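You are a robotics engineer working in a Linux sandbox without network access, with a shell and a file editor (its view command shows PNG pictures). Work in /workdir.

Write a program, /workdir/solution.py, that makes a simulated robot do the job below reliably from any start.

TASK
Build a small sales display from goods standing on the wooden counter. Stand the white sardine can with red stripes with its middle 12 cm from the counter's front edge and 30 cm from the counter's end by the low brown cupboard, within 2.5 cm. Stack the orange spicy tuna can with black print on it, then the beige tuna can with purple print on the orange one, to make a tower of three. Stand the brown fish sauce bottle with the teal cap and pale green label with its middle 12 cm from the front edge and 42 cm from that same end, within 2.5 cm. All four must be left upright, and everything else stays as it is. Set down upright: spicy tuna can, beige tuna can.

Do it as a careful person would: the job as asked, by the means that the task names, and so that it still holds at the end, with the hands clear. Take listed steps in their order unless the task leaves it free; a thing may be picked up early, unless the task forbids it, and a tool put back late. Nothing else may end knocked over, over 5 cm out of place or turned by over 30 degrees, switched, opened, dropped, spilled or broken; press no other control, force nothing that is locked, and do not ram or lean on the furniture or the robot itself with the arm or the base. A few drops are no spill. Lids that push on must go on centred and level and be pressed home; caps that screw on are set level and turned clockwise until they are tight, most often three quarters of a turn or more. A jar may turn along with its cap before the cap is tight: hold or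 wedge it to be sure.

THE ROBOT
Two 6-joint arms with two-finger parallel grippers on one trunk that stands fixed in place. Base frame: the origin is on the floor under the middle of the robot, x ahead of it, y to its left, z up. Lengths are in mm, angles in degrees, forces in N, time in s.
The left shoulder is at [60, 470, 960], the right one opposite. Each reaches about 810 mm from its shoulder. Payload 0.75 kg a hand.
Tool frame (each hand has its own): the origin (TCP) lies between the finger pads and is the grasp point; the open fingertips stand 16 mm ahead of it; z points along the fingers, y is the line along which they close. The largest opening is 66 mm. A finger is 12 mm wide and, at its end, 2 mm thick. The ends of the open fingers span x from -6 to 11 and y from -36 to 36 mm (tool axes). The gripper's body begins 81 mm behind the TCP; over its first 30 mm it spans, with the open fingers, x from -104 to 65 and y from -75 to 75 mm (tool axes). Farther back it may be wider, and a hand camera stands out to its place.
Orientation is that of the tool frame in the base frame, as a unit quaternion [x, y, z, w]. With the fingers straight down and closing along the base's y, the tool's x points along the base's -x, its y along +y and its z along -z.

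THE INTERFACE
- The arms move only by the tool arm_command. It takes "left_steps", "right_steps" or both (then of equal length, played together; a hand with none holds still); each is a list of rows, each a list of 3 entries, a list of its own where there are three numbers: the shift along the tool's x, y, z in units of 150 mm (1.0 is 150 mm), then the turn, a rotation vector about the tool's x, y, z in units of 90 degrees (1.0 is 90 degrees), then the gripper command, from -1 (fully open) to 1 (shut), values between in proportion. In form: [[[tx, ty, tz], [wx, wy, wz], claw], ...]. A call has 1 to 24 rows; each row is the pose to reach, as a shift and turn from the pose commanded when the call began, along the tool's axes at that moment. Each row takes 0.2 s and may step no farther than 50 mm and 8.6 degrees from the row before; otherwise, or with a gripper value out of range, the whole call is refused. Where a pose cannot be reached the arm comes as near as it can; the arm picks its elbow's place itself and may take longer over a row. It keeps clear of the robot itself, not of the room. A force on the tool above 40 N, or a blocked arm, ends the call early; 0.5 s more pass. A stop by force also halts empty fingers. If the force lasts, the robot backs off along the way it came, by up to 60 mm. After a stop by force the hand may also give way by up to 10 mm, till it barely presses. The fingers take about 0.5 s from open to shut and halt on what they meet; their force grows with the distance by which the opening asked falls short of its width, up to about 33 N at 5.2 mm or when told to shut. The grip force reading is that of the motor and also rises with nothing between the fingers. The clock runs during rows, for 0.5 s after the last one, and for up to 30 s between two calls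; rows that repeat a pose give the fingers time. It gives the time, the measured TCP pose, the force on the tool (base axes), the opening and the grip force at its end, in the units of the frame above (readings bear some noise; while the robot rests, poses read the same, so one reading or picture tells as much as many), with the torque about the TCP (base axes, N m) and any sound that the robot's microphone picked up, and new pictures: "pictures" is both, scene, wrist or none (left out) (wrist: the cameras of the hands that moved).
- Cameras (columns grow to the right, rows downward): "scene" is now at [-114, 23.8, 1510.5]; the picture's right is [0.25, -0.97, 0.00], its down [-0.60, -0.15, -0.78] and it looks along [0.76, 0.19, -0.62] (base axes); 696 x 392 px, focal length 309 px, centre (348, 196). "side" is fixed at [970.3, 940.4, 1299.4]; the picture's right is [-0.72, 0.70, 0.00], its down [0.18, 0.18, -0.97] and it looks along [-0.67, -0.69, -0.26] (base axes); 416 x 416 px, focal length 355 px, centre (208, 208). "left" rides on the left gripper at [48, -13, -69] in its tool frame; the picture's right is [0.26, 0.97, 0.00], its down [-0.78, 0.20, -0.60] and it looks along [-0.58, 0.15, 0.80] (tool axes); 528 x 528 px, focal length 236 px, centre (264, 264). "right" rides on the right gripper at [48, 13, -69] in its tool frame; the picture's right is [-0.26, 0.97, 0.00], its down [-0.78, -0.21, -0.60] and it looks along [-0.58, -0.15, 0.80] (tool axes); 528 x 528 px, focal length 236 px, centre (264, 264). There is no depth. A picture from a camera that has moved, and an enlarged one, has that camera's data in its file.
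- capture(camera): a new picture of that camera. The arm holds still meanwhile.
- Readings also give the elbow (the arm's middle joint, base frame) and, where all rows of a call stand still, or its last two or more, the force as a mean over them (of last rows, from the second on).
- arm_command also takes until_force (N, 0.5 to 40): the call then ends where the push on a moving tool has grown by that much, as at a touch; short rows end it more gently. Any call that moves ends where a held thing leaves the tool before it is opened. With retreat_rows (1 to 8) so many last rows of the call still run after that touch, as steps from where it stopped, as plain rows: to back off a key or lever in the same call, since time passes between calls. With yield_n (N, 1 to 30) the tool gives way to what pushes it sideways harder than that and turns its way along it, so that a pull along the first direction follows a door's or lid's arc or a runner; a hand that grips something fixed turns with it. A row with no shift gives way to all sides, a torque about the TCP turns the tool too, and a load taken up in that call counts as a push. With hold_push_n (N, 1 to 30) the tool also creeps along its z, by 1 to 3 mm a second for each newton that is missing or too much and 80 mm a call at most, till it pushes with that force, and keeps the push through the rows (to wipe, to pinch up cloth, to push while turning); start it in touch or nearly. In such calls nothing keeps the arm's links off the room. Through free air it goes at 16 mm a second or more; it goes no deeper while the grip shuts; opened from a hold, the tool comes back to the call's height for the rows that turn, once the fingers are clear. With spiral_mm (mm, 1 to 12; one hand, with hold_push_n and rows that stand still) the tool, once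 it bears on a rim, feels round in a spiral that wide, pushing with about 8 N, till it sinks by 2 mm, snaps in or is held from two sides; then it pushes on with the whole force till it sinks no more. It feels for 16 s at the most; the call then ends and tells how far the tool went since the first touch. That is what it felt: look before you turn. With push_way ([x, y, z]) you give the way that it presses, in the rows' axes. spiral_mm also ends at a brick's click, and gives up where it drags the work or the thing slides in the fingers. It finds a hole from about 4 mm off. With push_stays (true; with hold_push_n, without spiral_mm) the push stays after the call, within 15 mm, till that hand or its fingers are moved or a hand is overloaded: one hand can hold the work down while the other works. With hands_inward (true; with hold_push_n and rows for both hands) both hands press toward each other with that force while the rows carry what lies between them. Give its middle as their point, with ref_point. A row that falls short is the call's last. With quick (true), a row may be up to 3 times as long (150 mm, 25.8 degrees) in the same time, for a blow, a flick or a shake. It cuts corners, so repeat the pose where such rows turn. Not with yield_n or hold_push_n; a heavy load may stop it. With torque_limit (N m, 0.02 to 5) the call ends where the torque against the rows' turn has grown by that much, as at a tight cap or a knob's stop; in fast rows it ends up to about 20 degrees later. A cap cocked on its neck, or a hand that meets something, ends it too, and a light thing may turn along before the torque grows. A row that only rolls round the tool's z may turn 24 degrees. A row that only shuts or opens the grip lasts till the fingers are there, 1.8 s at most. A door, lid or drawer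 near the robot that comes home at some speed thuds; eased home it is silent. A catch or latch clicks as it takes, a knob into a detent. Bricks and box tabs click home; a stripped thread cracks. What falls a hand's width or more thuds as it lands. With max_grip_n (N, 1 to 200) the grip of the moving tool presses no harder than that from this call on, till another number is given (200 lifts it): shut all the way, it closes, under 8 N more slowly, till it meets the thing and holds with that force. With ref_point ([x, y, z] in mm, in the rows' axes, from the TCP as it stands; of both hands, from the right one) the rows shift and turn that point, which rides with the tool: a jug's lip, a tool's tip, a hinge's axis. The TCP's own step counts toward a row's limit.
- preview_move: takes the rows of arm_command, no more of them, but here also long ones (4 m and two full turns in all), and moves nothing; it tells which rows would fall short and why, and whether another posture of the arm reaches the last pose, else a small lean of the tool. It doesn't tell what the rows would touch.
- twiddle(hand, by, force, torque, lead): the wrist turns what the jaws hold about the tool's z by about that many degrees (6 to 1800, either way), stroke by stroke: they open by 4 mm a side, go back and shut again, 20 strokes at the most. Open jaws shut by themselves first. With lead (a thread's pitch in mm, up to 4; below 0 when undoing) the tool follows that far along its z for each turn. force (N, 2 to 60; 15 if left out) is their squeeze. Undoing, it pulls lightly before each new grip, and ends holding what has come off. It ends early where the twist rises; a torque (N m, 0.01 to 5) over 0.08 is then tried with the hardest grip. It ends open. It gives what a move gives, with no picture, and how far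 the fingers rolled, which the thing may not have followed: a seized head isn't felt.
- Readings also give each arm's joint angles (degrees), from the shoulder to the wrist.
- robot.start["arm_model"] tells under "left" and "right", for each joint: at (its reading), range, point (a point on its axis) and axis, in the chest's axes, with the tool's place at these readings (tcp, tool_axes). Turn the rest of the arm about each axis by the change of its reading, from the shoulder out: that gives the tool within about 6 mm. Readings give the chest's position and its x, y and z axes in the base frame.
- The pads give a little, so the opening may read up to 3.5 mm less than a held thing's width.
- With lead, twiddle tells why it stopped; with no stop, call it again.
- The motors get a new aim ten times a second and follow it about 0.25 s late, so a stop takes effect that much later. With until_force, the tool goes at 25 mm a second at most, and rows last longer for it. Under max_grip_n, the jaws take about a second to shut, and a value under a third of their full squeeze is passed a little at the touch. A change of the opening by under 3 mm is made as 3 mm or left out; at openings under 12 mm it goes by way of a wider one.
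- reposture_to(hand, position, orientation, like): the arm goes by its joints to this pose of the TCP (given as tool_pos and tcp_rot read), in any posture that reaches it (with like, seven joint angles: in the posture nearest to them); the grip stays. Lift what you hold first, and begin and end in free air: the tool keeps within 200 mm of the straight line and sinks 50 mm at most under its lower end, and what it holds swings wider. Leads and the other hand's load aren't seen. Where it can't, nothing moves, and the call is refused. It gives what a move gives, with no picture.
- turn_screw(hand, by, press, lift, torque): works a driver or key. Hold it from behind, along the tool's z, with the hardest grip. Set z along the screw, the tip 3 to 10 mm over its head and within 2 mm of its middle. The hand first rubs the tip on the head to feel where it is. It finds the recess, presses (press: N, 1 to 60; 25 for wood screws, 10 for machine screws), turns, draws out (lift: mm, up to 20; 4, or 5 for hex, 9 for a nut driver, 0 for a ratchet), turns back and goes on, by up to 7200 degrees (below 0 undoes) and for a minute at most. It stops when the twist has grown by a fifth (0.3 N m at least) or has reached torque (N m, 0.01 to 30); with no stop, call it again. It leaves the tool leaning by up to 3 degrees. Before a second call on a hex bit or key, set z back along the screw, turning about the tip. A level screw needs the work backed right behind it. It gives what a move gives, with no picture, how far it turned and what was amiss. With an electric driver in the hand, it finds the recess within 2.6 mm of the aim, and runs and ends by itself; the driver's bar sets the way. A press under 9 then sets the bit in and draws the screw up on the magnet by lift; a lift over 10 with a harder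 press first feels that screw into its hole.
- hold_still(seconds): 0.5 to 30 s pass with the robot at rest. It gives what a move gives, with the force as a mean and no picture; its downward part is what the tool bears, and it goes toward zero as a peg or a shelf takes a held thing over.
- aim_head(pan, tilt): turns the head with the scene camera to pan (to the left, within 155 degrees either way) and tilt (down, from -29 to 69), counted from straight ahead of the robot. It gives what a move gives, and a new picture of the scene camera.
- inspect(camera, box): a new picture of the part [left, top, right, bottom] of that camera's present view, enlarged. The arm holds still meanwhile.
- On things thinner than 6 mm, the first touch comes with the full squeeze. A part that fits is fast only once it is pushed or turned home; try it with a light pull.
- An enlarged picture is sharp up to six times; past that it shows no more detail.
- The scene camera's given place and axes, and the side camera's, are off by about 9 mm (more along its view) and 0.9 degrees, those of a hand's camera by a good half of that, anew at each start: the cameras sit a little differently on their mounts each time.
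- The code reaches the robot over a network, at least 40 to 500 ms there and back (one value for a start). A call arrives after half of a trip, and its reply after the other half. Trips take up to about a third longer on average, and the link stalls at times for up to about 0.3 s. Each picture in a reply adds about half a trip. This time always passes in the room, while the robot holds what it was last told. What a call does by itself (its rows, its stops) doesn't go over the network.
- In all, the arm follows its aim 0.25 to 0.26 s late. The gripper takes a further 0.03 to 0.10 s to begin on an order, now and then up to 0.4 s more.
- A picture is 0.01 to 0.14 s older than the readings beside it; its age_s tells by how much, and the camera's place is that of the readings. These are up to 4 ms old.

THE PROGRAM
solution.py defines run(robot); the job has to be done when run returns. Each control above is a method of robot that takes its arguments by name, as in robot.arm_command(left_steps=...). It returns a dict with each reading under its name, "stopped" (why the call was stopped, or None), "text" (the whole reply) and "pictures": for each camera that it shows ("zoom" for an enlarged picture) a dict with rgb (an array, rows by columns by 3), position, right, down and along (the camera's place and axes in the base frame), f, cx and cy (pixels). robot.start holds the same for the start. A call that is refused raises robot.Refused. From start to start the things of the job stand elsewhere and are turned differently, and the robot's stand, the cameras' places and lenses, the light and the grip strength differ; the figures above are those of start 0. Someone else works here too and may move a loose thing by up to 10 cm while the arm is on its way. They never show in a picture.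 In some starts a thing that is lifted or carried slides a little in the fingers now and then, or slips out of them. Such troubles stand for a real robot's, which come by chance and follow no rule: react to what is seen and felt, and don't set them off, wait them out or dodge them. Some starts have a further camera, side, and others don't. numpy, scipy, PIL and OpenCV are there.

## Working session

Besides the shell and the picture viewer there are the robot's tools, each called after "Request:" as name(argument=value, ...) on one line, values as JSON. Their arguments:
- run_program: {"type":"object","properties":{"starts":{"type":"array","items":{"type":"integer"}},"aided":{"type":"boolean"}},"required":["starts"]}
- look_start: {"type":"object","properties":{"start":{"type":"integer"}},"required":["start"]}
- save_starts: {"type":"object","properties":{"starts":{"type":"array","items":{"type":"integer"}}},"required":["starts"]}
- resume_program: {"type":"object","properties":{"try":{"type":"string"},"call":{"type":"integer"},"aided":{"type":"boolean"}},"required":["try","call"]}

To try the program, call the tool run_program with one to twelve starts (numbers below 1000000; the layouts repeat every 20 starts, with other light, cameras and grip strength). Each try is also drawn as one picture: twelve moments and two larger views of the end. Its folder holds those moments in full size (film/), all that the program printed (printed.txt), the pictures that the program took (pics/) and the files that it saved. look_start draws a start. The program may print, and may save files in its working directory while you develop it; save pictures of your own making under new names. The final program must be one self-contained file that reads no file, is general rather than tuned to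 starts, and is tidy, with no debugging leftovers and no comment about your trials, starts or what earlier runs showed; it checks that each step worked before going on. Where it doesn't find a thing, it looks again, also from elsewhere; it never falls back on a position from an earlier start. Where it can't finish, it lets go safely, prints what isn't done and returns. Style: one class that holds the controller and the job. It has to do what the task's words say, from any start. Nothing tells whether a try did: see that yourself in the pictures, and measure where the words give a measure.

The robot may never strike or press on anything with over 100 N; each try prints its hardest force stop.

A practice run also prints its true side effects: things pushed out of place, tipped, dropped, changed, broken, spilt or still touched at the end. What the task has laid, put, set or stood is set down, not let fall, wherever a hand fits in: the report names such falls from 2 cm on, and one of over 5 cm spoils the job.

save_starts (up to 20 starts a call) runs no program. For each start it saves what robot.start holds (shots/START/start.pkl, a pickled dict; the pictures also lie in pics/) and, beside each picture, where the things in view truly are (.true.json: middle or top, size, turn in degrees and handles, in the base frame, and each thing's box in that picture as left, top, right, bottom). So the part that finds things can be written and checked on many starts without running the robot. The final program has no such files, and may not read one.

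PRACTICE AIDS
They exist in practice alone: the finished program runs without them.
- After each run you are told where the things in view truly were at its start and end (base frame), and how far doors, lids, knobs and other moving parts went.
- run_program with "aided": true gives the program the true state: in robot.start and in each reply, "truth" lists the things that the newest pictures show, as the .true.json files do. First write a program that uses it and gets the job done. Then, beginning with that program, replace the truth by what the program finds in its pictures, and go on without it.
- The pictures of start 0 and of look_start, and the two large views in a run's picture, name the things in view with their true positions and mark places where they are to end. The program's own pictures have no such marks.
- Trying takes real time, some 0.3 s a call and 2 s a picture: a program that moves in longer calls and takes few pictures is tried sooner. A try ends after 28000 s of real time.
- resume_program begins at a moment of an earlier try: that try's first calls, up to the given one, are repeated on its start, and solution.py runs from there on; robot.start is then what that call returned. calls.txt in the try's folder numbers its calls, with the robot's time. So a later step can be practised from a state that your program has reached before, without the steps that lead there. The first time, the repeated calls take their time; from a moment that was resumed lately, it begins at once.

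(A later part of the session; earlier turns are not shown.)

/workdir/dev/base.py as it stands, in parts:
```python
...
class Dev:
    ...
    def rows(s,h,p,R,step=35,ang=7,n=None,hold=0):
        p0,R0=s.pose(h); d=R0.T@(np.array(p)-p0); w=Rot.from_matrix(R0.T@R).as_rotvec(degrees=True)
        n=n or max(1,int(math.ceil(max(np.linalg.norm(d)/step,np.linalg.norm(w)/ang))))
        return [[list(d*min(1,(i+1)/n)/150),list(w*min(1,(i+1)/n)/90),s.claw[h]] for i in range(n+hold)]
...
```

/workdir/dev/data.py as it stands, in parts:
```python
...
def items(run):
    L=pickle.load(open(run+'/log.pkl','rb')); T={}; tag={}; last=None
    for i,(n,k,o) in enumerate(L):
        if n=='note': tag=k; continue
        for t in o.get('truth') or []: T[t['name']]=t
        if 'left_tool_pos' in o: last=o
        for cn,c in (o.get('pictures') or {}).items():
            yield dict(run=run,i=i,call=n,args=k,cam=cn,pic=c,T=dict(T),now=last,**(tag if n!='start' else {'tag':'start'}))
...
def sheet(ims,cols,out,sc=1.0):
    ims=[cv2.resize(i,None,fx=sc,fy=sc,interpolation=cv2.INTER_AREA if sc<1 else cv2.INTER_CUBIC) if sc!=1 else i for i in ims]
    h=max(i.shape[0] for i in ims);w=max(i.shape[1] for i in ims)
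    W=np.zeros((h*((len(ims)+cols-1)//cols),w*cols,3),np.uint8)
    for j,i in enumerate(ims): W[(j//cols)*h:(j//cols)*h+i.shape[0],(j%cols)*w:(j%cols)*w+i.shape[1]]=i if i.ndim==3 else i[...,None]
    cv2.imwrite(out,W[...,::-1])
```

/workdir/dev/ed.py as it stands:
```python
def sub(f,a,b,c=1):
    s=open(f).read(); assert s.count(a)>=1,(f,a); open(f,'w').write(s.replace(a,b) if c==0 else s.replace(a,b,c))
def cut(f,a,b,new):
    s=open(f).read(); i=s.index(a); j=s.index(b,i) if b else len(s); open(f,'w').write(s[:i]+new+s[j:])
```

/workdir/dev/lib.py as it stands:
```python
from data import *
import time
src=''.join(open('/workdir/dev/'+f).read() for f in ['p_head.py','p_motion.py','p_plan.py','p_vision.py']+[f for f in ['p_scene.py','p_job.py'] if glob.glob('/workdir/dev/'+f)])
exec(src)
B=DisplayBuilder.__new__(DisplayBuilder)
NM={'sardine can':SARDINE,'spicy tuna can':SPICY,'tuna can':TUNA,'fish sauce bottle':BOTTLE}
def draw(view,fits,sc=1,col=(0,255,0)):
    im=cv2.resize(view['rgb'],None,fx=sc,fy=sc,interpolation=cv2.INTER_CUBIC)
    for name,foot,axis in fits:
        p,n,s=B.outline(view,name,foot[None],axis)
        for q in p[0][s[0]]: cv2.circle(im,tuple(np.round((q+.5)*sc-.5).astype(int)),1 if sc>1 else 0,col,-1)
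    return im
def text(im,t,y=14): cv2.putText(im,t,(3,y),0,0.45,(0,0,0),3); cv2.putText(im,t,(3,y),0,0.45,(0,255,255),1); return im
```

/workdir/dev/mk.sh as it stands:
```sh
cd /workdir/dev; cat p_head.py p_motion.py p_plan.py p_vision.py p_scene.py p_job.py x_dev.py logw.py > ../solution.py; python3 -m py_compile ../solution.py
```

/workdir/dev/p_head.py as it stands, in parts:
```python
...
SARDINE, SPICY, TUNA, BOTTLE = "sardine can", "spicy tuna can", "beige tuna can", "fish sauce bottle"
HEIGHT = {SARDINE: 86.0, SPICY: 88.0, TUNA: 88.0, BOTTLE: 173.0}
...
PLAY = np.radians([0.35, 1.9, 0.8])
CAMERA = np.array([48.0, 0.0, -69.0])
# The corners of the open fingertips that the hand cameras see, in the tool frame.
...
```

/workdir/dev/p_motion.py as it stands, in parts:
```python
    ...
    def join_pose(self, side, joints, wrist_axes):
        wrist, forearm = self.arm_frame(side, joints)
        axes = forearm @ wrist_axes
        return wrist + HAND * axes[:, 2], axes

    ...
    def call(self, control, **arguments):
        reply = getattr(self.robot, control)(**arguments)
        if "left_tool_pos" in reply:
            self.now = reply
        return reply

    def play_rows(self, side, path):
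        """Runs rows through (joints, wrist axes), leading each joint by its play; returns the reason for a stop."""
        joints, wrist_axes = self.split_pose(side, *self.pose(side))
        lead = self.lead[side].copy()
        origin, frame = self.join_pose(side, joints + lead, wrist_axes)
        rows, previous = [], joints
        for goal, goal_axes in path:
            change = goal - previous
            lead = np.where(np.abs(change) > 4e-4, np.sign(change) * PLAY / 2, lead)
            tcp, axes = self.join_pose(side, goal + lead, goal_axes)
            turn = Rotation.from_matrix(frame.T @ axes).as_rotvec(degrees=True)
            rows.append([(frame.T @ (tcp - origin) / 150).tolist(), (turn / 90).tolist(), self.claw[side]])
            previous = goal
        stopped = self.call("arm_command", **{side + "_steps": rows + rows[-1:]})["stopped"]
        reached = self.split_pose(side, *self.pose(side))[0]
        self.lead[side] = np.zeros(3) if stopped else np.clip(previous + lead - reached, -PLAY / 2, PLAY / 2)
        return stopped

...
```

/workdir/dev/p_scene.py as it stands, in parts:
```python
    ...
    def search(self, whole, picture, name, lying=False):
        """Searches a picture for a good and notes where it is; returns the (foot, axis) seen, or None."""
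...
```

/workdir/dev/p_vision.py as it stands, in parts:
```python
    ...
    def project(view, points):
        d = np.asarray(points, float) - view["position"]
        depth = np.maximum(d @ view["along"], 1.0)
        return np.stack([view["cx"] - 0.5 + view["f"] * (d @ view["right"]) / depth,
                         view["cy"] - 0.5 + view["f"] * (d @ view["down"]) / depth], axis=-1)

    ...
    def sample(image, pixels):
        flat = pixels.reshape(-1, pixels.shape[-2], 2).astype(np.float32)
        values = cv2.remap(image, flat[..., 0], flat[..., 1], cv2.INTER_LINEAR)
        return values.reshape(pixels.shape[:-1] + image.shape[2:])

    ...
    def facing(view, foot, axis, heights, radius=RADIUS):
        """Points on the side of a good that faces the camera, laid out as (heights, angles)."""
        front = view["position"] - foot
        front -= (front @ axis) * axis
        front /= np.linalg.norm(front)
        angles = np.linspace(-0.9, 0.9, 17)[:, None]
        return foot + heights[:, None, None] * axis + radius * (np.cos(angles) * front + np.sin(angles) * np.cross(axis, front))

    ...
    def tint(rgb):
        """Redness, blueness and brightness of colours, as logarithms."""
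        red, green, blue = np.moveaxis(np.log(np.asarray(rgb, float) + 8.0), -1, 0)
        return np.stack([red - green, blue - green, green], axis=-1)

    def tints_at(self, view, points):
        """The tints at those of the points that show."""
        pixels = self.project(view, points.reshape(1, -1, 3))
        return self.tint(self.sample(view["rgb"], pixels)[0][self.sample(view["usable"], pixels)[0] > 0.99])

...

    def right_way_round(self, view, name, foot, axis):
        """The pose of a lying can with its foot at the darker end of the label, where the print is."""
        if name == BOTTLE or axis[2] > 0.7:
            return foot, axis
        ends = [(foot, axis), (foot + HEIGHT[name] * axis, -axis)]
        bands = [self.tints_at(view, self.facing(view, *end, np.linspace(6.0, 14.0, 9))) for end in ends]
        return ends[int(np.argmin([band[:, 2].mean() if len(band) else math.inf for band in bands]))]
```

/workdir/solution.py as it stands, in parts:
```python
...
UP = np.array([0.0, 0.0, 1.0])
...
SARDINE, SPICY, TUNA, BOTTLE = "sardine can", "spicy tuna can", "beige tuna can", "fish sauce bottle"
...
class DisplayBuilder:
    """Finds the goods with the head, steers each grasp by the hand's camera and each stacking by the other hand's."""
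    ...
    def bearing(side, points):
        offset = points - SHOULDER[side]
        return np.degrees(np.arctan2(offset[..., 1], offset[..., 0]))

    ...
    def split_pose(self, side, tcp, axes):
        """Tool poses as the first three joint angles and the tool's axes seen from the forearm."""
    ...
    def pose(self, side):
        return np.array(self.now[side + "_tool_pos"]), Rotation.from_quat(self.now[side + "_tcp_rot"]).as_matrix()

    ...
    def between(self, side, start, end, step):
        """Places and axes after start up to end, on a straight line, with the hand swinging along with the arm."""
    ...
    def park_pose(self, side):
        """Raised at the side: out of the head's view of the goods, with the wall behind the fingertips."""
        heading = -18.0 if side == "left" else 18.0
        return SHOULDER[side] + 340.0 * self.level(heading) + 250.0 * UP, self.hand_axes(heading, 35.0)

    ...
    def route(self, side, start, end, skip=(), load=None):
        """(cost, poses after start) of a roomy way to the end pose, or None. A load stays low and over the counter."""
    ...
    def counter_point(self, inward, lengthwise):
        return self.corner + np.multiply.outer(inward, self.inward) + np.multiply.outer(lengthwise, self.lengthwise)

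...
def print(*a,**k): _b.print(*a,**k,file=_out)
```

```bash
cd /workdir && ls runs | tail -12; cat runs/012_start0/out.txt | cut -c1-220 | tail -70; cat dev/show.py | head -60
```

```text
011_start0
011_start11
011_start18
011_start3
011_start5
011_start8
012_start0
012_start12
012_start15
012_start18
012_start6
012_start7
207 #136 load 1.63 grip 54.3 swing [0. 0. 0.] 52.6
207 #136 carry (1091, [[496.0, 33.0, 1031.0]])
211 #138 load 1.12 grip 54.7 swing [0. 0. 0.] 52.6
211 #140 stack 0.79 0.63 miss [  4.9  14.6 -61.2] lean [-2.2 -1.3] gap 60.0 [-15.3, 15.2, -6.6]
216 #142 stack 0.75 0.57 miss [ -3.7  -7.2 -17.7] lean [ 0.4 -0.2] gap 17.5 [2.4, -3.8, 6.0]
218 #144 stack 0.74 0.68 miss [ 1.8 -1.  -4.3] lean [ 1.2 -0.3] gap 3.7 [-16.6, 16.8, -5.4]
220 #146 stack 0.74 0.73 miss [ 0.5  0.3 -0.7] lean [ 1.2 -0.3] gap 0.1 [-16.5, 16.9, -2.6]
220 #146 done True 52.6
230 #150 go left 334 None
234 #151 go right 379 None
234 #152 head spicy tuna can 0.73 [492.   37.3 930.9] [0. 0. 1.] True [ 30.  -16.8]
234 #153 head beige tuna can 0.8 [ 456.4 -140.8  881.9] [ 0.8  0.6 -0. ] True [15.7 -6.3]
234 #154 head sardine can 0.76 [488.5  36.  849. ] [-0.  0.  1.] True [-8.8 16.2]
234 #155 head fish sauce bottle 0.62 [ 526.  -258.8  847.7] [-0. -0.  1.] True [-65.7  33.5]
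234 #155 state spicy [114.9 308.2  87. ] beige [ 91.2 488.2  27. ] sardi [115.7 309.2   0. ] fish  [155.1 605.8   0. ]
234 #155 direct None detour 98
234 #155 transfer beige tuna can right 97.6 pitch -30 swing 0 97 to [109.8 486.7  27. ] [-0.7  0.7  0. ]
253 #156 go right 291 None
253 #157 look right beige tuna can 150.0 0.81 miss [ 16.3  26.5 176.6] lean [ 1.3 -1.7 -1.1] jump [-15.4  20.2   3.3]
256 #159 look right beige tuna can 75.0 0.78 miss [  0.8 -14.9  77.5] lean [ 2.2 -3.  -1.2] jump [  6.  -11.1  -3.6]
260 #163 look right beige tuna can 36.0 0.75 miss [-3.3 -4.2 34. ] lean [ 2.4 -3.3 -0.6] jump [ 4.8 -2.5  1.2]
264 #167 look right beige tuna can 0.0 0.63 miss [-8.  -2.   4.6] lean [ 2.7 -3.6 -0.2] jump [9.9 4.6 0.1]
266 #169 look right beige tuna can 0.0 0.63 miss [-7.9  0.9  4.6] lean [ 2.6 -3.5 -0.3] jump [7.  5.3 0.5]
268 #171 look right beige tuna can 0.0 0.62 miss [ 3.  -0.7 -2. ] lean [ 2.6 -3.4 -0.2] jump [-3.2 -1.2 -0.4]
270 #173 grip 53.1 33.1 0.52 [ 50.5   1.8 -31.3] [-48.6  -1.2  30.3]
273 #175 load 1.11 grip 59.1 swing [0.3 0.  0.5] 53.1
273 #175 carry (98, [[531.0, -99.0, 902.0], [461.0, -94.0, 902.0]])
281 #178 load 1.01 grip 53.5 swing [-0.5  0.  -0.8] 53.1
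284 #180 lower [ 2.1  2.7 11.5] [-6.1, -4.4, 8.6] None
286 #181 lower [ 3.8  0.6 10. ] [12.8, 7.1, 16.3] None
287 #182 lower [3.5 0.5 7.3] [-3.0, -3.6, 15.1] None
288 #183 lower [3.  0.3 6.2] [7.9, 1.2, 20.1] None
290 #184 lower [2.6 0.5 4. ] [-14.9, -14.2, 20.7] None
291 #185 lower [2.6 0.8 3.7] [-0.4, -6.1, 27.6] None
291 #185 done True 50.2
300 #189 Traceback (most recent call last):
  File "solution.py", line 1301, in run
    self.build()
    ~~~~~~~~~~^^
  File "solution.py", line 1291, in build
    self.park(side)
    ~~~~~~~~~^^^^^^
  File "solution.py", line 957, in park
    if not self.parked[side] and (self.corner is None or not self.go(side, self.park_pose(side))):
                                                             ~~~~~~~^^^^^^^^^^^^^^^^^^^^^^^^^^^^
  File "solution.py", line 952, in go
    stopped = "no way" if way is None else self.travel(side, *way[1])
                                           ~~~~~~~~~~~^^^^^^^^^^^^^^^
  File "solution.py", line 182, in travel
    stopped = self.play_rows(side, [path[i] for i in part])
  File "solution.py", line 170, in play_rows
    stopped = self.call("arm_command", **{side + "_steps": rows + rows[-1:]})["stopped"]
              ~~~~~~~~~^^^^^^^^^^^^^^^^^^^^^^^^^^^^^^^^^^^^^^^^^^^^^^^^^^^^^^
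  File "solution.py", line 152, in call
    reply = getattr(self.robot, control)(**arguments)
  File "solution.py", line 1369, in g
    o=f(**k); s.log.append((n,k,o)); s._u(o); return o
           ~~~~~~~~~~~~^^
Refused: row 9 steps farther than a row can; nothing moved

Stopped: row 9 steps farther than a row can; nothing moved
305 #190 go right 407 None
The sardine can is in its place.
The spicy tuna can is in its place.
Not done: the beige tuna can is not in its place.
Not done: the fish sauce bottle is not in its place.
# usage: show.py run tagregex out [cols] [scale] [from-call] [to-call]
from lib import *
import sys,re
run=sys.argv[1] if sys.argv[1].startswith('/') else sorted(glob.glob('/workdir/runs/'+sys.argv[1]+'*'))[-1]
L=pickle.load(open(run+'/log.pkl','rb'))
cols=int(sys.argv[4]) if len(sys.argv)>4 else 3; sc=float(sys.argv[5]) if len(sys.argv)>5 else 1.0
lo=int(sys.argv[6]) if len(sys.argv)>6 else 0; hi=int(sys.argv[7]) if len(sys.argv)>7 else 10**6
pic=None; ims=[]; n=-1
for c,k,o in L:
    if c!='note':
        n+=1
        for cn,p in (o.get('pictures') or {}).items():
            pic=p
            if sys.argv[2]=='all' and lo<=n<=hi: ims.append(text(cv2.resize(p['rgb'],None,fx=sc,fy=sc,interpolation=cv2.INTER_AREA),f'#{n} {c} {cn}'))
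        continue
    if re.match(sys.argv[2],k['text']) and lo<=n<=hi:
        v=dict(pic)
        if 'cam' in k: v.update(k['cam']); v['usable']=k['usable'].astype(np.float32)
        else: v['position']=v['position']+k['lift']*UP; v['usable']=np.ones(v['rgb'].shape[:2],np.float32)
        v['rgb']=(v['rgb']*(0.6+0.4*v['usable'][...,None])).astype(np.uint8)
        im=draw(v,[k[f] for f in ('fit','fit2') if f in k],sc=sc)
        ims.append(text(im,f'#{n} '+k['text'][:70]))
print(len(ims)); sheet(ims,cols,sys.argv[3])
```

```bash
cd /workdir && cat runs/012_start7/out.txt | cut -c1-220 | head -70; cat dev/ed.py; cat dev/summ.py
```

```text
7 #3 mount left [ 6.4 -4.  -5.5] [-0.   0.1  0.  -0.1]
15 #6 mount right [-5.8 -0.1  1. ] [ 0.   0.1 -0.  -0.1]
16 #9 head fish sauce bottle 0.69 [ 403.4 -132.1  854.9] [-0. -0.  1.] True [-63.6  30.5]
16 #10 head spicy tuna can 0.77 [381.6 228.5 851.6] [ 0. -0.  1.] True [ 32.8 -22.9]
16 #11 head sardine can 0.71 [504.2 227.2 857.4] [-0. -0.  1.] True [-7.3 16.5]
16 #12 head beige tuna can 0.73 [ 498.7 -203.6  854.2] [-0. -0.  1.] True [12.6 -1.7]
16 #12 sinks [ -9.9  -6.6 -12.4  -9.2]
26 #13 go left 195 None
26 #14 look left spicy tuna can 150.0 0.71 miss [-15.9 -24.6 179.9] lean [ 0.4  1.7 -0. ] jump [  8.9 -35.9   9.4]
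29 #16 look left spicy tuna can 75.0 0.71 miss [ 7.5  2.1 71.1] lean [-0.6  2.7 -0.1] jump [-5.   4.1 -3.1]
31 #18 look left spicy tuna can 36.0 0.69 miss [ 2.1  0.9 32.4] lean [-1.8  3.3 -0.1] jump [-0.7  2.1 -0.5]
34 #21 look left spicy tuna can 0.0 0.73 miss [ 0.7  0.8 -3.3] lean [-2.4  3.5 -0.2] jump [-0.9  1.9  0.1]
37 #23 grip 53.3 25.5 0.7 [29.4  0.7 44.7] [-29.3  -0.7 -49.2]
39 #25 load 1.56 grip 53.1 swing [-0.3  0.   0.2] 53.3
39 #25 carry (29, [[407.0, 216.0, 932.0]])
41 #27 load 1.61 grip 53.4 swing [-0.3  0.   0.2] 53.3
46 #28 tip spicy tuna can ('y', 50)
54 #31 go left 429 None
58 #33 truth [('sardine can', [509.0, 207.0, 888.0], 0), ('spicy tuna can', [422.0, 205.0, 872.0], 90), ('tuna can', [503.0, -219.0, 889.0], 0), ('fish sauce bottle', [410.0, -149.0, 930.0], 0)]
58 #34 head fish sauce bottle 0.7 [ 402.9 -132.2  846. ] [-0. -0.  1.] True [-61.8  31.2]
58 #35 head beige tuna can 0.75 [ 498.1 -203.5  845.2] [-0. -0.  1.] True [12.4 -1.4]
58 #36 head sardine can 0.6 [504.2 226.  849.7] [-0. -0.  1.] True [-5.8 16.6]
58 #38 head spicy tuna can 0.66 [447.1 192.8 887. ] [-0.8  0.5  0. ] True [ 11.  -10.5]
58 #38 state fish  [ 81.3 556.6   0. ] beige [176.7 629.    0. ] sardi [183.8 198.2   0. ] spicy [136.8 225.7  27. ]
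58 #38 transfer sardine can left 13.8 pitch 70 swing 28 -2 to [127.6 303.    0. ] [0. 0. 1.]
69 #39 go left 231 None
69 #40 look left sardine can 150.0 0.61 miss [ 14.1 -14.7 182.6] lean [-0.3  2.8 -0.1] jump [  3.6 -14.   -3.6]
72 #42 look left sardine can 75.0 0.62 miss [ 5.3  9.5 76.8] lean [-1.2  3.4 -0.1] jump [-2.8  4.5 -1.7]
76 #46 look left sardine can 36.0 0.64 miss [-0.3  2.1 32.2] lean [-1.6  3.1 -0.1] jump [-1.   2.7  1.3]
78 #48 look left sardine can 0.0 0.59 miss [0.7 0.4 1.7] lean [-1.9  3.1 -0.1] jump [-1.   1.4 -1. ]
82 #50 grip 53.3 25.2 0.58 [17.8  0.2 51.5] [-17.9   0.  -54.4]
84 #52 load 1.27 grip 54.4 swing [0. 0. 0.] 53.3
84 #52 carry (556, [[507.0, 106.0, 929.0], [507.0, 106.0, 931.0], [450.0, 95.0, 931.0]])
90 #54 load 1.19 grip 54.8 swing [ 0.3  0.  -0.1] 53.3
93 #56 lower [-0.8  0.9 11.2] [-14.0, 11.9, -1.8] None
95 #57 lower [0.1 0.4 4.1] [-15.1, 12.3, -2.2] None
96 #58 lower [-0.2  0.   1.2] [-13.1, 13.8, 0.3] None
98 #59 lower [ 0.2 -0.2  0.7] [-10.2, 9.2, 5.8] None
98 #59 done True 53.3
106 #63 go left 336 None
106 #64 head fish sauce bottle 0.68 [ 403.3 -132.1  845.4] [-0. -0.  1.] True [-62.4  31.5]
106 #65 head sardine can 0.67 [450.8 121.3 843.4] [-0. -0.  1.] True [-7.2 14.5]
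106 #66 head spicy tuna can 0.64 [446.3 192.4 888.1] [-0.8  0.5  0. ] True [ 11.1 -10.2]
106 #67 head beige tuna can 0.75 [ 497.9 -203.4  845.6] [-0. -0.  1.] True [12.4 -1.7]
106 #67 state fish  [ 81.3 556.5   0. ] sardi [124.6 303.8   0. ] spicy [136.8 225.7  27. ] beige [176.8 629.1   0. ]
106 #67 direct None detour 117
106 #67 transfer spicy tuna can left 116.9 pitch 30 swing 2 49 to [129.1 402.6  27. ] [-1.  0.  0.]
119 #68 go left 224 None
119 #69 look left spicy tuna can 150.0 0.61 miss [  7.8 -10.8 177.9] lean [ 0.7  1.1 -0.5] jump [  3.8 -10.    5.7]
122 #71 look left spicy tuna can 75.0 0.65 miss [ 9.2  4.4 74.6] lean [ 0.5  0.7 -0.9] jump [-3.3  6.1 -1.2]
124 #73 look left spicy tuna can 36.0 0.66 miss [ 2.3  2.2 34.6] lean [ 0.4  0.5 -1.8] jump [-1.   2.5  0.5]
127 #76 look left spicy tuna can 0.0 0.61 miss [ 6.3  1.1 -2. ] lean [ 0.5  0.6 -3.1] jump [-4.1  3.7  0.3]
130 #78 grip 52.8 25.7 0.64 [-43.5   0.3  23.7] [ 51.1  -0.3 -25.9]
132 #80 load 1.52 grip 49.8 swing [0. 0. 0.] 52.1
132 #80 carry (1740, [[414.0, 200.0, 973.0], [402.0, -3.0, 973.0], [402.0, -3.0, 973.0], [402.0, -3.0, 903.0]])
142 #83 load 1.35 grip 53.2 swing [0.6 0.  1.2] 50.4
146 #85 lower [-0.9 -0.1 -3.9] [-9.7, 20.8, -1.1] None
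147 #86 lower [ 0.8 -1.4 -4.4] [-11.4, 19.4, 7.8] None
147 #86 done True 50.4
159 #91 go left 453 None
159 #92 head fish sauce bottle 0.7 [ 402.9 -132.   846.1] [-0. -0.  1.] True [-62.4  31.5]
159 #93 head spicy tuna can 0.72 [445.   17.5 885.6] [-1.  0.  0.] True [ 8.  -6.7]
159 #94 head sardine can 0.73 [449.6 121.2 844.7] [-0. -0.  1.] True [-7.  14.5]
159 #95 head beige tuna can 0.74 [ 497.5 -203.2  845.8] [-0. -0.  1.] True [13.6 -1.1]
159 #95 state fish  [ 81.4 556.5   0. ] spicy [133.9 406.5  27. ] sardi [124.5 304.    0. ] beige [176.9 629.1   0. ]
159 #95 transfer spicy tuna can left 26.5 pitch 45 swing 49 -1 to [141.5 458.3   0. ] [0. 0. 1.]
172 #97 go left 442 None
172 #98 look left spicy tuna can 150.0 0.63 miss [-26.8  12.5 168.8] lean [0.1 2.3 3.1] jump [ -7.  -14.5  -6.2]
175 #100 look left spicy tuna can 75.0 0.64 miss [-0.2 -9.2 75.6] lean [0.1 1.7 2.4] jump [-1.4  6.6 -1.4]
177 #102 look left spicy tuna can 36.0 0.66 miss [ 2.1 -3.7 32.7] lean [0.1 1.7 2.4] jump [0.4 2.6 1.2]
def sub(f,a,b,c=1):
    s=open(f).read(); assert s.count(a)>=1,(f,a); open(f,'w').write(s.replace(a,b) if c==0 else s.replace(a,b,c))
def cut(f,a,b,new):
    s=open(f).read(); i=s.index(a); j=s.index(b,i) if b else len(s); open(f,'w').write(s[:i]+new+s[j:])
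import sys,glob,re
for d in sorted(glob.glob('/workdir/runs/'+sys.argv[1]+'_*'),key=lambda d:int(d.split('start')[-1])):
    L=open(d+'/out.txt').read().split('\n'); ev=[]; g0=None
    for l in L:
        w=l.split()
        if len(w)<3: continue
        if w[2]=='transfer': ev.append(f'|{w[1]} {w[3][:3]}-{"l" if " left " in l else "r"}'); g0=None
        elif w[2]=='done' and w[3]!='True': ev.append(f'{w[1]} FAIL({w[4]})')
        elif w[2]=='look':
            j=[float(x) for x in re.search(r'jump \[(.*?)\]',l).group(1).split()]; sc=float(re.search(r' (\d\.\d+) miss',l).group(1))
            if sum(x*x for x in j)**.5>34 or sc<0.48: ev.append(f'look({sc},j{sum(x*x for x in j)**.5:.0f})')
        elif w[2]=='load':
            g=float(w[5]); g0=g0 or g
            if abs(g-g0)>6: ev.append(f'slide{g-g0:.0f}'); g0=g
            if float(w[3])<0.7: ev.append(f'load{w[3]}')
        elif w[2]=='stopped' or (w[2]=='go' and w[-1]!='None') or w[2]=='by': ev.append(' '.join(w[1:8]))
        elif w[2]=='watch' and float(re.search(r' (\d\.\d+) \[',l).group(1))<0.48: ev.append('watch'+re.search(r' (\d\.\d+) \[',l).group(1))
        elif w[2]=='stack' and min(float(w[3]),float(w[4]))<0.46: ev.append(f'stack({w[3]},{w[4]})')
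        elif w[0] in('Stopped:','Not'): ev.append(l[:60])
    print(d.split('start')[-1],' '.join(ev))
```

```bash
cd /workdir/dev && cat lib.py | head -60; sh mk.sh; cat > t_ref.py <<'E'
import sys,pickle; sys.path.insert(0,'/workdir')
import numpy as np
from solution import *
from builtins import print
L=pickle.load(open('/workdir/runs/012_start0/log.pkl','rb'))
n=-1
for c,k,o in L:
    if c!='note':
        n+=1
        if 'left_tool_pos' in o and n<=189: now=o
    elif k['tag']=='state': st=pickle.loads(k['state'])
class R: start=now
b=DisplayBuilder(R); b.__dict__.update(st); b.say=lambda *a,**k:None
b.goods[TUNA]=(b.counter_point(109.8,486.7)+27*UP,np.array([-.707,.707,0]))
side='right'
way=b.route(side,b.pose(side),b.park_pose(side))
np.set_printoptions(precision=1,suppress=True,linewidth=200)
print(b.pose(side),now['right_joint angles'])
prev=b.pose(side)
for p in way[1]:
    print('leg',p[0],b.bearing(side,p[0]))
    for t,a in zip(*b.between(side,prev,p,24.)):
        print(t,np.linalg.norm(t-prev[0]).round(1),np.degrees(Rotation.from_matrix(prev[1].T@a).magnitude()).round(1), np.degrees(b.split_pose(side,t,a)[0]))
        prev=(t,a)
E
python3 t_ref.py; rm -f out.txt
```

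```text
from data import *
import time
src=''.join(open('/workdir/dev/'+f).read() for f in ['p_head.py','p_motion.py','p_plan.py','p_vision.py']+[f for f in ['p_scene.py','p_job.py'] if glob.glob('/workdir/dev/'+f)])
exec(src)
B=DisplayBuilder.__new__(DisplayBuilder)
NM={'sardine can':SARDINE,'spicy tuna can':SPICY,'tuna can':TUNA,'fish sauce bottle':BOTTLE}
def draw(view,fits,sc=1,col=(0,255,0)):
    im=cv2.resize(view['rgb'],None,fx=sc,fy=sc,interpolation=cv2.INTER_CUBIC)
    for name,foot,axis in fits:
        p,n,s=B.outline(view,name,foot[None],axis)
        for q in p[0][s[0]]: cv2.circle(im,tuple(np.round((q+.5)*sc-.5).astype(int)),1 if sc>1 else 0,col,-1)
    return im
def text(im,t,y=14): cv2.putText(im,t,(3,y),0,0.45,(0,0,0),3); cv2.putText(im,t,(3,y),0,0.45,(0,255,255),1); return im
(array([503.6, -79.4, 946.1]), array([[-0.2, -0.9,  0.3],
       [-0.6,  0.4,  0.7],
       [-0.7, -0.1, -0.7]])) [33.8, 26.2, 0.0, 87.9, 47.7, 31.8, -70.1]
leg [ 383.4 -364.9 1210. ] 18.0
[496.5 -96.2 961.6] 23.9 2.4 [33.1 57.  81.1]
[ 489.5 -113.   977.1] 23.9 2.5 [32.3 61.4 84.9]
[ 482.4 -129.8  992.7] 23.9 2.5 [31.6 65.7 88.3]
[ 475.3 -146.6 1008.2] 23.9 2.6 [30.8 69.9 91.3]
[ 468.2 -163.4 1023.7] 23.9 2.6 [29.9 74.  93.9]
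[ 461.2 -180.2 1039.2] 23.9 2.7 [29.1 78.1 96.2]
[ 454.1 -197.  1054.8] 23.9 2.8 [28.2 82.1 98. ]
[ 447.  -213.8 1070.3] 23.9 2.8 [27.3 85.9 99.5]
[ 439.9 -230.6 1085.8] 23.9 2.9 [ 26.3  89.7 100.6]
[ 432.9 -247.4 1101.3] 23.9 3.0 [ 25.4  93.3 101.3]
[ 425.8 -264.2 1116.9] 23.9 3.1 [ 24.4  96.7 101.6]
[ 418.7 -281.  1132.4] 23.9 3.2 [ 23.3  99.9 101.6]
[ 411.7 -297.7 1147.9] 23.9 3.3 [ 22.3 102.8 101.2]
[ 404.6 -314.5 1163.4] 23.9 3.4 [ 21.2 105.5 100.4]
[ 397.5 -331.3 1179. ] 23.9 3.6 [ 20.1 107.8  99.3]
[ 390.4 -348.1 1194.5] 23.9 3.7 [ 19.1 109.9  97.9]
[ 383.4 -364.9 1210. ] 23.9 3.9 [ 18.  111.6  96.1]
```

```bash
cd /workdir/dev && tail -8 ../runs/012_start0/calls.txt | cut -c1-200; cat >> t_ref.py <<'E'
n=-1
for c,k,o in L:
    if c!='note':
        n+=1
        if 185<=n: print(n,c,len(k.get('right_steps',[])),o.get('right_tool_pos'),o.get('right_joint angles'),o.get('stopped'))
        if n==188: b.now=o
way=b.route(side,b.pose(side),b.park_pose(side))
prev=b.pose(side)
for p in way[1]:
    print('leg',p[0],b.bearing(side,p[0]))
    for t,a in zip(*b.between(side,prev,p,24.)):
        print(t,np.linalg.norm(t-prev[0]).round(1),np.degrees(Rotation.from_matrix(prev[1].T@a).magnitude()).round(1), np.degrees(b.split_pose(side,t,a)[0]))
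        prev=(t,a)
E
python3 t_ref.py | tail -n +20; rm -f out.txt
```

```text
183 288.3 s arm_command
184 289.7 s arm_command
185 291.1 s arm_command
186 292.6 s arm_command
187 294.2 s arm_command
188 295.8 s arm_command
189 300.4 s arm_command
190 304.6 s arm_command
[ 390.4 -348.1 1194.5] 23.9 3.7 [ 19.1 109.9  97.9]
[ 383.4 -364.9 1210. ] 23.9 3.9 [ 18.  111.6  96.1]
185 arm_command 4 [466.2, -98.4, 878.4] [31.7, 49.7, 0.0, 51.7, 30.9, 86.1, -104.3] None
186 arm_command 4 [463.7, -100.9, 876.3] [31.7, 50.0, 0.0, 51.7, 30.8, 86.9, -104.7] None
187 arm_command 5 [462.9, -102.1, 876.5] [31.6, 49.5, 0.0, 52.7, 30.8, 86.4, -105.0] None
188 arm_command 5 [505.4, -144.2, 949.4] [26.0, 53.6, 0.0, 30.5, 30.2, 104.4, -99.3] None
189 arm_command 19 [503.6, -79.4, 946.1] [33.8, 26.2, 0.0, 87.9, 47.7, 31.8, -70.1] None
190 arm_command 18 [375.5, -367.8, 1215.9] [17.8, -34.6, 0.0, 107.9, 0.2, 50.7, 0.4] None
leg [505.4 -49.2 949.4] 43.373242415846015
[ 505.4 -140.4  949.4] 3.8 3.6 [25.9 28.2 25.3]
[ 505.4 -136.6  949.4] 3.8 3.6 [25.9 30.8 30.5]
[ 505.4 -132.8  949.4] 3.8 3.6 [25.9 33.1 35.1]
[ 505.4 -129.   949.4] 3.8 3.6 [26.  35.2 39.2]
[ 505.4 -125.2  949.4] 3.8 3.6 [26.1 37.1 43.1]
[ 505.4 -121.4  949.4] 3.8 3.6 [26.3 38.9 46.7]
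[ 505.4 -117.6  949.4] 3.8 3.6 [26.5 40.6 50.1]
[ 505.4 -113.8  949.4] 3.8 3.6 [26.8 42.2 53.3]
[ 505.4 -110.   949.4] 3.8 3.6 [27.2 43.6 56.3]
[ 505.4 -106.2  949.4] 3.8 3.6 [27.7 45.  59.2]
[ 505.4 -102.4  949.4] 3.8 3.6 [28.2 46.3 61.9]
[505.4 -98.6 949.4] 3.8 3.6 [28.8 47.5 64.5]
[505.4 -94.8 949.4] 3.8 3.6 [29.5 48.6 66.9]
[505.4 -91.  949.4] 3.8 3.6 [30.3 49.6 69.1]
[505.4 -87.2 949.4] 3.8 3.6 [31.1 50.5 71.2]
[505.4 -83.4 949.4] 3.8 3.6 [32.1 51.2 73. ]
[505.4 -79.6 949.4] 3.8 3.6 [33.1 51.9 74.8]
[505.4 -75.8 949.4] 3.8 3.6 [34.2 52.5 76.3]
[505.4 -72.  949.4] 3.8 3.6 [35.3 53.  77.6]
[505.4 -68.2 949.4] 3.8 3.7 [36.5 53.3 78.7]
[505.4 -64.4 949.4] 3.8 3.7 [37.8 53.5 79.6]
[505.4 -60.6 949.4] 3.8 3.7 [39.2 53.6 80.3]
[505.4 -56.8 949.4] 3.8 3.7 [40.5 53.6 80.8]
[505.4 -53.  949.4] 3.8 3.7 [41.9 53.4 81. ]
[505.4 -49.2 949.4] 3.8 3.7 [43.4 53.1 81. ]
leg [ 505.4  -49.2 1210. ] 43.373242415846015
[505.4 -49.2 973.1] 23.7 0.0 [43.4 55.1 79.3]
[505.4 -49.2 996.8] 23.7 0.0 [43.4 56.8 77.1]
[ 505.4  -49.2 1020.5] 23.7 0.0 [43.4 58.2 74.7]
[ 505.4  -49.2 1044.2] 23.7 0.0 [43.4 59.4 71.8]
[ 505.4  -49.2 1067.9] 23.7 0.0 [43.4 60.2 68.5]
[ 505.4  -49.2 1091.5] 23.7 0.0 [43.4 60.7 64.7]
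[ 505.4  -49.2 1115.2] 23.7 0.0 [43.4 60.9 60.4]
[ 505.4  -49.2 1138.9] 23.7 0.0 [43.4 60.6 55.5]
[ 505.4  -49.2 1162.6] 23.7 0.0 [43.4 59.9 49.8]
[ 505.4  -49.2 1186.3] 23.7 0.0 [43.4 58.5 43. ]
[ 505.4  -49.2 1210. ] 23.7 0.0 [43.4 56.3 34.7]
leg [ 383.4 -364.9 1210. ] 18.0
[ 497.3  -70.2 1210. ] 22.6 0.9 [42.4 61.9 43.5]
[ 489.1  -91.3 1210. ] 22.6 1.0 [41.4 66.8 50.7]
[ 481.  -112.3 1210. ] 22.6 1.1 [40.3 71.3 56.9]
[ 472.9 -133.4 1210. ] 22.6 1.2 [39.2 75.5 62.3]
[ 464.7 -154.4 1210. ] 22.6 1.2 [37.9 79.4 67.1]
[ 456.6 -175.5 1210. ] 22.6 1.3 [36.6 83.2 71.5]
[ 448.4 -196.5 1210. ] 22.6 1.5 [35.1 86.8 75.4]
[ 440.3 -217.6 1210. ] 22.6 1.6 [33.6 90.3 79. ]
[ 432.2 -238.6 1210. ] 22.6 1.7 [31.9 93.7 82.3]
[ 424.  -259.7 1210. ] 22.6 1.9 [30.  97.  85.2]
[ 415.9 -280.7 1210. ] 22.6 2.0 [ 28.  100.2  87.9]
[ 407.8 -301.8 1210. ] 22.6 2.2 [ 25.8 103.2  90.3]
[ 399.6 -322.8 1210. ] 22.6 2.4 [ 23.4 106.2  92.5]
[ 391.5 -343.9 1210. ] 22.6 2.6 [ 20.8 109.   94.4]
[ 383.4 -364.9 1210. ] 22.6 2.8 [ 18.  111.6  96.1]
```

```bash
cd /workdir/dev && python3 - <<'E'
from ed import *
sub('p_head.py','CAMERA = np.array','# The longest shift and turn from one row of a command to the next, in the rows\' units.\nROW_LIMITS = np.array([[48.0 / 150], [8.3 / 90]])\nCAMERA = np.array')
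cut('p_motion.py','        rows, previous = [], joints','        reached = self.split_pose','''        rows, previous, row = [], joints, np.zeros((2, 3))
        for goal, goal_axes in path + path[-1:]:
            change, previous = goal - previous, goal
            lead = np.where(np.abs(change) > 4e-4, np.sign(change) * PLAY / 2, lead)
            tcp, axes = self.join_pose(side, goal + lead, goal_axes)
            step = [frame.T @ (tcp - origin) / 150, Rotation.from_matrix(frame.T @ axes).as_rotvec(degrees=True) / 90] - row
            row = row + step * ROW_LIMITS / np.maximum(np.linalg.norm(step, axis=1, keepdims=True), ROW_LIMITS)
            rows.append([*row.tolist(), self.claw[side]])
        stopped = self.call("arm_command", **{side + "_steps": rows})["stopped"]
''')
E
cat > lyset.py <<'E'
from lib import *
import pickle
out=[]
for run in sorted(glob.glob('/workdir/runs/*_start*')):
    try: L=pickle.load(open(run+'/log.pkl','rb'))
    except Exception as e: continue
    pic=None; n=-1; truth={}; last=None
    for c,k,o in L:
        if c!='note':
            n+=1
            for t in o.get('truth') or []: truth[t['name']]=t
            for cn,p in (o.get('pictures') or {}).items(): pic=p
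        elif k['tag']=='head' and 'cam' in k and 'fit' in k and abs(k['fit'][2][2])<0.7 and k['fit'][0]!=BOTTLE:
            name,foot,axis=k['fit']
            if float(re.search(r' (\d\.\d+) \[',k['text']).group(1))<0.5 if (re:=__import__('re')) else 0: continue
            if last is not None and np.linalg.norm(last-(foot+44*axis))<15: continue
            last=foot+44*axis
            v=dict(pic); v.update(k['cam']); v['usable']=k['usable'].astype(np.float32)
            t=truth.get({v_:k_ for k_,v_ in NM.items()}[name])
            out.append((run.split('/')[-1],n,v,name,foot,axis,t))
            print(len(out)-1,run.split('/')[-1],n,name,foot.round(),axis.round(2),t and {x:t[x] for x in t if x not in('box','name')})
pickle.dump(out,open('/tmp/ly.pkl','wb'))
ims=[]
for i,(r,n,v,name,foot,axis,t) in enumerate(out):
    im=draw(v,[(name,foot,axis)],sc=1)
    p=B.project(v,foot); cv2.circle(im,tuple(p.astype(int)),4,(255,0,255),-1)
    c=B.project(v,foot+44*axis).astype(int); im=cv2.getRectSubPix(im,(300,300),tuple(map(float,c)))
    ims.append(text(im,f'{i} {r} #{n}'))
sheet(ims,5,'/tmp/ly.png')
E
python3 lyset.py
```

```text
0 011_start0 45 beige tuna can [ 463. -142.  876.] [ 0.9  0.5 -0. ] {'centre': [507.0, -113.0, 872.0], 'size': [54.0, 54.0, 88.0], 'yaw': -58.0, 'tilt': 90, 'foot_top_z': [841.0, 902.0]}
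1 011_start18 43 beige tuna can [ 431. -113.  879.] [ 0.7  0.7 -0. ] {'centre': [461.0, -89.0, 872.0], 'size': [54.0, 54.0, 88.0], 'yaw': -45.0, 'tilt': 90, 'foot_top_z': [837.0, 907.0]}
2 011_start5 47 sardine can [288.  46. 880.] [ 0.4 -0.9 -0. ] {'centre': [322.0, 2.0, 872.0], 'size': [54.0, 54.0, 86.0], 'yaw': -156.0, 'tilt': 90, 'foot_top_z': [843.0, 901.0]}
3 011_start8 46 beige tuna can [ 588. -166.  869.] [-0.9 -0.4  0. ] {'centre': [562.0, -199.0, 872.0], 'size': [54.0, 54.0, 88.0], 'yaw': -64.0, 'tilt': 90, 'foot_top_z': [840.0, 904.0]}
4 012_start0 41 beige tuna can [ 454. -140.  884.] [ 0.8  0.6 -0. ] {'centre': [502.0, -108.0, 872.0], 'size': [54.0, 54.0, 88.0], 'yaw': -50.0, 'tilt': 90, 'foot_top_z': [843.0, 902.0]}
5 012_start18 39 beige tuna can [ 426. -111.  885.] [ 0.8  0.7 -0. ] {'centre': [462.0, -88.0, 872.0], 'size': [54.0, 54.0, 88.0], 'yaw': -47.0, 'tilt': 90, 'foot_top_z': [837.0, 907.0]}
6 012_start18 162 beige tuna can [ 512. -313.  885.] [ 0.1 -1.  -0. ] {'centre': [522.0, -369.0, 872.0], 'size': [54.0, 54.0, 88.0], 'yaw': -178.0, 'tilt': 90, 'foot_top_z': [841.0, 902.0]}
7 012_start7 38 spicy tuna can [447. 193. 887.] [-0.8  0.5  0. ] {'centre': [422.0, 205.0, 872.0], 'size': [54.0, 54.0, 88.0], 'yaw': 56.0, 'tilt': 90, 'foot_top_z': [842.0, 902.0]}
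8 012_start7 93 spicy tuna can [445.  17. 886.] [-1.  0.  0.] {'centre': [412.0, 1.0, 872.0], 'size': [54.0, 54.0, 88.0], 'yaw': 90.0, 'tilt': 90, 'foot_top_z': [836.0, 907.0]}
```

View /tmp/ly.png

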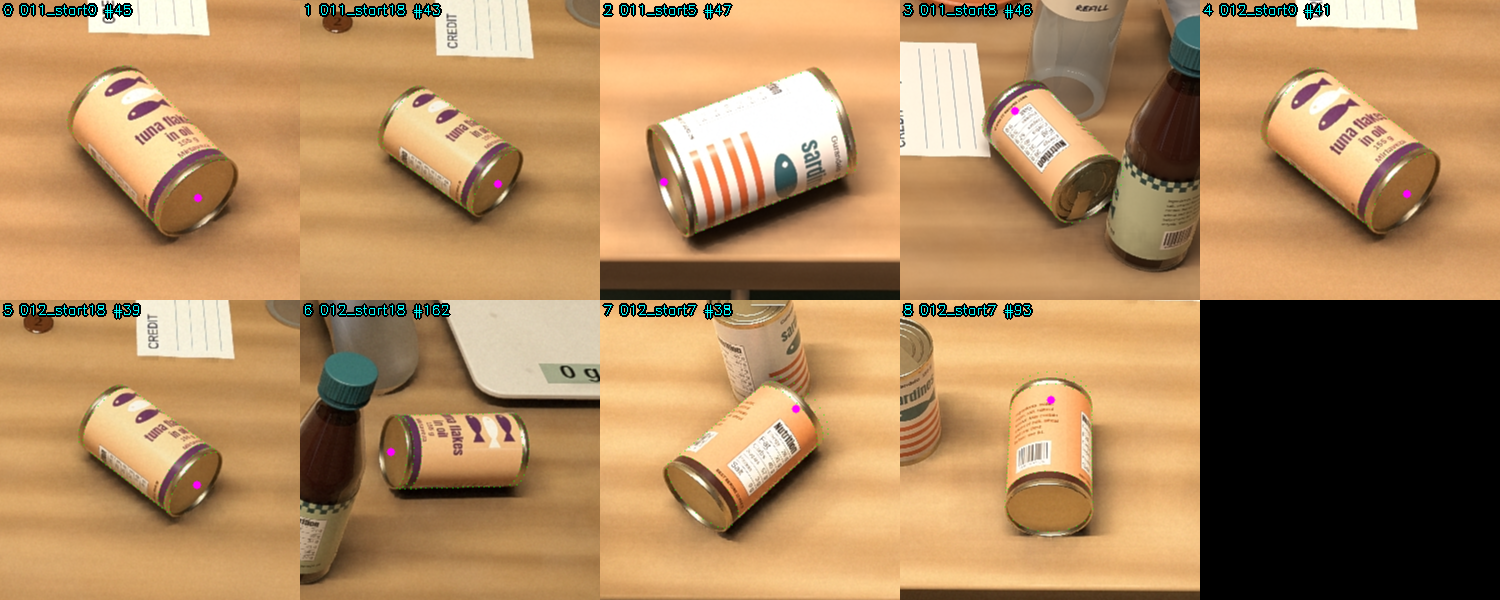

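```bash
cd /workdir/dev && cat > t_ly.py <<'E'
from lib import *
np.set_printoptions(precision=1,suppress=True,linewidth=250)
D=pickle.load(open('/tmp/ly.pkl','rb'))
for i,(r,n,v,name,foot,axis,t) in enumerate(D):
    print(i,name)
    for f,a in ((foot,axis),(foot+HEIGHT[name]*axis,-axis)):
        P=B.facing(v,f,a,np.arange(0,26.,1.5))
        g=B.tint(B.sample(v['rgb'],B.project(v,P)))[...,2]
        print('   ',np.median(g,axis=1), B.tints_at(v, B.facing(v,f,a,np.linspace(6.,14.,9)))[:,2].mean().round(2))
E
python3 t_ly.py
```

```text
0 beige tuna can
    [4.9 4.8 4.7 4.3 4.2 4.2 4.6 5.4 5.3 5.3 5.4 5.4 5.3 5.4 5.4 5.4 5.4 5.4] 4.85
    [5.  4.8 4.8 4.7 5.4 5.4 5.4 5.3 5.2 5.2 5.1 5.2 5.4 5.4 5.5 5.5 5.5 5.4] 5.19
1 beige tuna can
    [4.6 4.7 4.7 4.6 4.2 4.2 4.1 5.2 5.3 5.3 5.3 5.4 5.3 5.3 5.4 5.4 5.3 5.4] 4.73
    [4.8 4.7 4.7 5.1 5.4 5.4 5.3 5.3 5.2 5.3 5.2 5.3 5.3 5.4 5.4 5.4 5.4 5.4] 5.16
2 sardine can
    [4.8 4.9 4.9 4.7 5.6 5.6 5.6 5.  5.  5.4 5.6 5.6 5.3 5.  5.  5.6 5.6 5.6] 5.3
    [5.  4.7 4.9 5.1 5.6 5.6 5.6 5.6 5.6 5.6 5.6 5.6 5.6 5.6 5.6 5.6 5.6 5.6] 5.44
3 beige tuna can
    [4.9 4.7 4.8 4.9 4.3 4.1 4.2 4.6 5.4 5.2 5.  5.4 5.3 5.4 5.3 5.4 5.3 5.3] 4.66
    [4.8 4.7 4.6 5.3 5.3 5.3 5.3 5.3 5.3 5.3 5.3 5.3 5.3 5.3 5.3 5.2 5.2 5.1] 5.27
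4 beige tuna can
    [4.8 4.8 4.8 4.7 4.2 4.2 4.2 5.3 5.3 5.3 5.4 5.4 5.3 5.3 5.4 5.4 5.2 5.3] 4.77
    [4.9 4.8 4.7 4.9 5.4 5.4 5.4 5.2 5.  4.9 4.5 5.2 5.4 5.4 5.4 5.4 5.5 5.5] 5.13
5 beige tuna can
    [4.6 4.7 4.7 4.6 4.2 4.2 4.1 5.2 5.3 5.3 5.4 5.4 5.4 5.4 5.4 5.4 5.4 5.4] 4.72
    [4.8 4.7 4.6 5.  5.4 5.4 5.4 5.3 5.2 5.2 5.2 5.2 5.3 5.4 5.4 5.4 5.4 5.4] 5.16
6 beige tuna can
    [4.7 4.5 4.4 4.2 4.  4.  4.  4.9 5.2 5.1 5.2 5.2 5.2 5.2 5.2 5.3 5.1 5.1] 4.46
    [4.6 4.4 4.6 4.8 5.3 5.3 5.2 5.  4.8 4.6 4.7 4.9 5.1 5.3 5.3 5.3 5.3 5.3] 4.91
7 spicy tuna can
    [5.  5.  5.1 5.1 4.9 4.9 4.9 5.2 5.3 5.3 5.3 5.3 5.3 5.3 5.3 5.3 5.3 5.3] 5.05
    [4.1 4.1 4.  5.2 5.2 4.9 5.3 5.2 5.3 5.2 5.4 5.4 5.4 5.4 5.4 5.4 5.4 5.4] 5.11
8 spicy tuna can
    [5.2 5.2 5.2 5.2 4.9 4.8 4.9 5.  5.3 5.3 5.3 5.3 5.3 5.3 5.3 5.3 5.3 5.3] 5.09
    [4.1 4.2 4.2 5.3 5.4 5.3 5.4 5.4 5.3 5.4 5.4 5.3 5.3 5.3 5.3 5.3 5.3 5.3] 5.34
```

```bash
cd /workdir/dev && python3 - <<'E'
from ed import *
cut('p_vision.py','    def right_way_round',None,'''    def right_way_round(self, view, name, foot, axis):
        """The pose of a lying can with its foot at the end where the label has its dark band or stripes."""
        if name == BOTTLE or axis[2] > 0.7:
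            return foot, axis

        def brightness(end):
            pixels = self.project(view, self.facing(view, *end, np.arange(0.0, 26.0, 1.5)))
            rings = np.median(self.tint(self.sample(view["rgb"], pixels))[..., 2], axis=1)
            return rings.mean() + rings.min()

        return min((foot, axis), (foot + HEIGHT[name] * axis, -axis), key=brightness)

''')
E
cat > t_ly.py <<'E'
from lib import *
D=pickle.load(open('/tmp/ly.pkl','rb'))
for i,(r,n,v,name,foot,axis,t) in enumerate(D):
    print(i,name,'same' if B.right_way_round(v,name,foot,axis)[1]@axis>0 else 'flipped')
E
python3 t_ly.py; grep -n "load\|stack\|carry\|done\|transfer\|lower\|grip" ../runs/012_start0/out.txt | cut -c1-200 | sed -n 8,45p
```

```text
0 beige tuna can same
1 beige tuna can same
2 sardine can same
3 beige tuna can same
4 beige tuna can same
5 beige tuna can same
6 beige tuna can same
7 spicy tuna can flipped
8 spicy tuna can flipped
43:97 #65 load 1.46 grip 51.6 swing [ 0.2  0.  -0.2] 53.1
44:97 #65 carry (379, [[587.0, 39.0, 917.0], [492.0, 39.0, 917.0]])
45:104 #68 load 1.39 grip 51.7 swing [-0.2  0.   0.2] 53.1
46:108 #70 lower [ 1.  -1.4 15.4] [-16.4, 15.3, -1.1] None
47:109 #71 lower [-0.1  0.3  8.4] [0.6, -1.1, 3.9] None
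48:110 #72 lower [-1.   1.5  2.7] [-13.1, 13.0, 3.2] None
49:112 #73 lower [ 2.7 -1.1  2.6] [-13.9, 13.6, 6.6] None
50:112 #73 done True 53.1
57:121 #81 transfer spicy tuna can left 6.7 pitch 55 swing -1 0 to [114.9 307.4  86. ] [0. 0. 1.]
65:140 #93 grip 53.0 32.4 0.37 [29.8 -0.5 42.6] [-33.9   0.4 -46.2]
66:142 #95 load 1.44 grip 52.3 swing [-0.5  0.   0.4] 53.0
67:142 #95 carry (795, [[492.0, 38.0, 1027.0]])
68:146 #97 load 0.43 grip 95.8 swing [ 2.2  0.  -1.5] 54.1
69:146 #99 stack 0.41 0.37 miss [ -4.8 -10.2 -12.1] lean [-6.  0.] gap 9.3 [-18.1, 20.0, -10.3]
70:146 #99 done False 54.1
71:146 #100 load 0.34 grip 48.3 swing [0. 0. 0.] 54.1
72:146 #100 carry (952, [[507.0, 163.0, 919.0]])
73:152 #102 load 0.44 grip 95.8 swing [ 1.9  0.  -1.4] 53.9
81:167 #112 transfer spicy tuna can left 8.1 pitch 45 swing -15 0 to [115.5 309.2  86. ] [0. 0. 1.]
93:185 #122 transfer spicy tuna can left 10.9 pitch 50 swing 30 0 to [115.4 309.2  86. ] [0. 0. 1.]
101:205 #134 grip 52.6 32.4 0.69 [36.8  0.7 40.3] [-35.8  -0.1 -44.7]
102:207 #136 load 1.63 grip 54.3 swing [0. 0. 0.] 52.6
103:207 #136 carry (1091, [[496.0, 33.0, 1031.0]])
104:211 #138 load 1.12 grip 54.7 swing [0. 0. 0.] 52.6
105:211 #140 stack 0.79 0.63 miss [  4.9  14.6 -61.2] lean [-2.2 -1.3] gap 60.0 [-15.3, 15.2, -6.6]
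106:216 #142 stack 0.75 0.57 miss [ -3.7  -7.2 -17.7] lean [ 0.4 -0.2] gap 17.5 [2.4, -3.8, 6.0]
107:218 #144 stack 0.74 0.68 miss [ 1.8 -1.  -4.3] lean [ 1.2 -0.3] gap 3.7 [-16.6, 16.8, -5.4]
108:220 #146 stack 0.74 0.73 miss [ 0.5  0.3 -0.7] lean [ 1.2 -0.3] gap 0.1 [-16.5, 16.9, -2.6]
109:220 #146 done True 52.6
118:234 #155 transfer beige tuna can right 97.6 pitch -30 swing 0 97 to [109.8 486.7  27. ] [-0.7  0.7  0. ]
126:270 #173 grip 53.1 33.1 0.52 [ 50.5   1.8 -31.3] [-48.6  -1.2  30.3]
127:273 #175 load 1.11 grip 59.1 swing [0.3 0.  0.5] 53.1
128:273 #175 carry (98, [[531.0, -99.0, 902.0], [461.0, -94.0, 902.0]])
129:281 #178 load 1.01 grip 53.5 swing [-0.5  0.  -0.8] 53.1
130:284 #180 lower [ 2.1  2.7 11.5] [-6.1, -4.4, 8.6] None
131:286 #181 lower [ 3.8  0.6 10. ] [12.8, 7.1, 16.3] None
132:287 #182 lower [3.5 0.5 7.3] [-3.0, -3.6, 15.1] None
133:288 #183 lower [3.  0.3 6.2] [7.9, 1.2, 20.1] None
```

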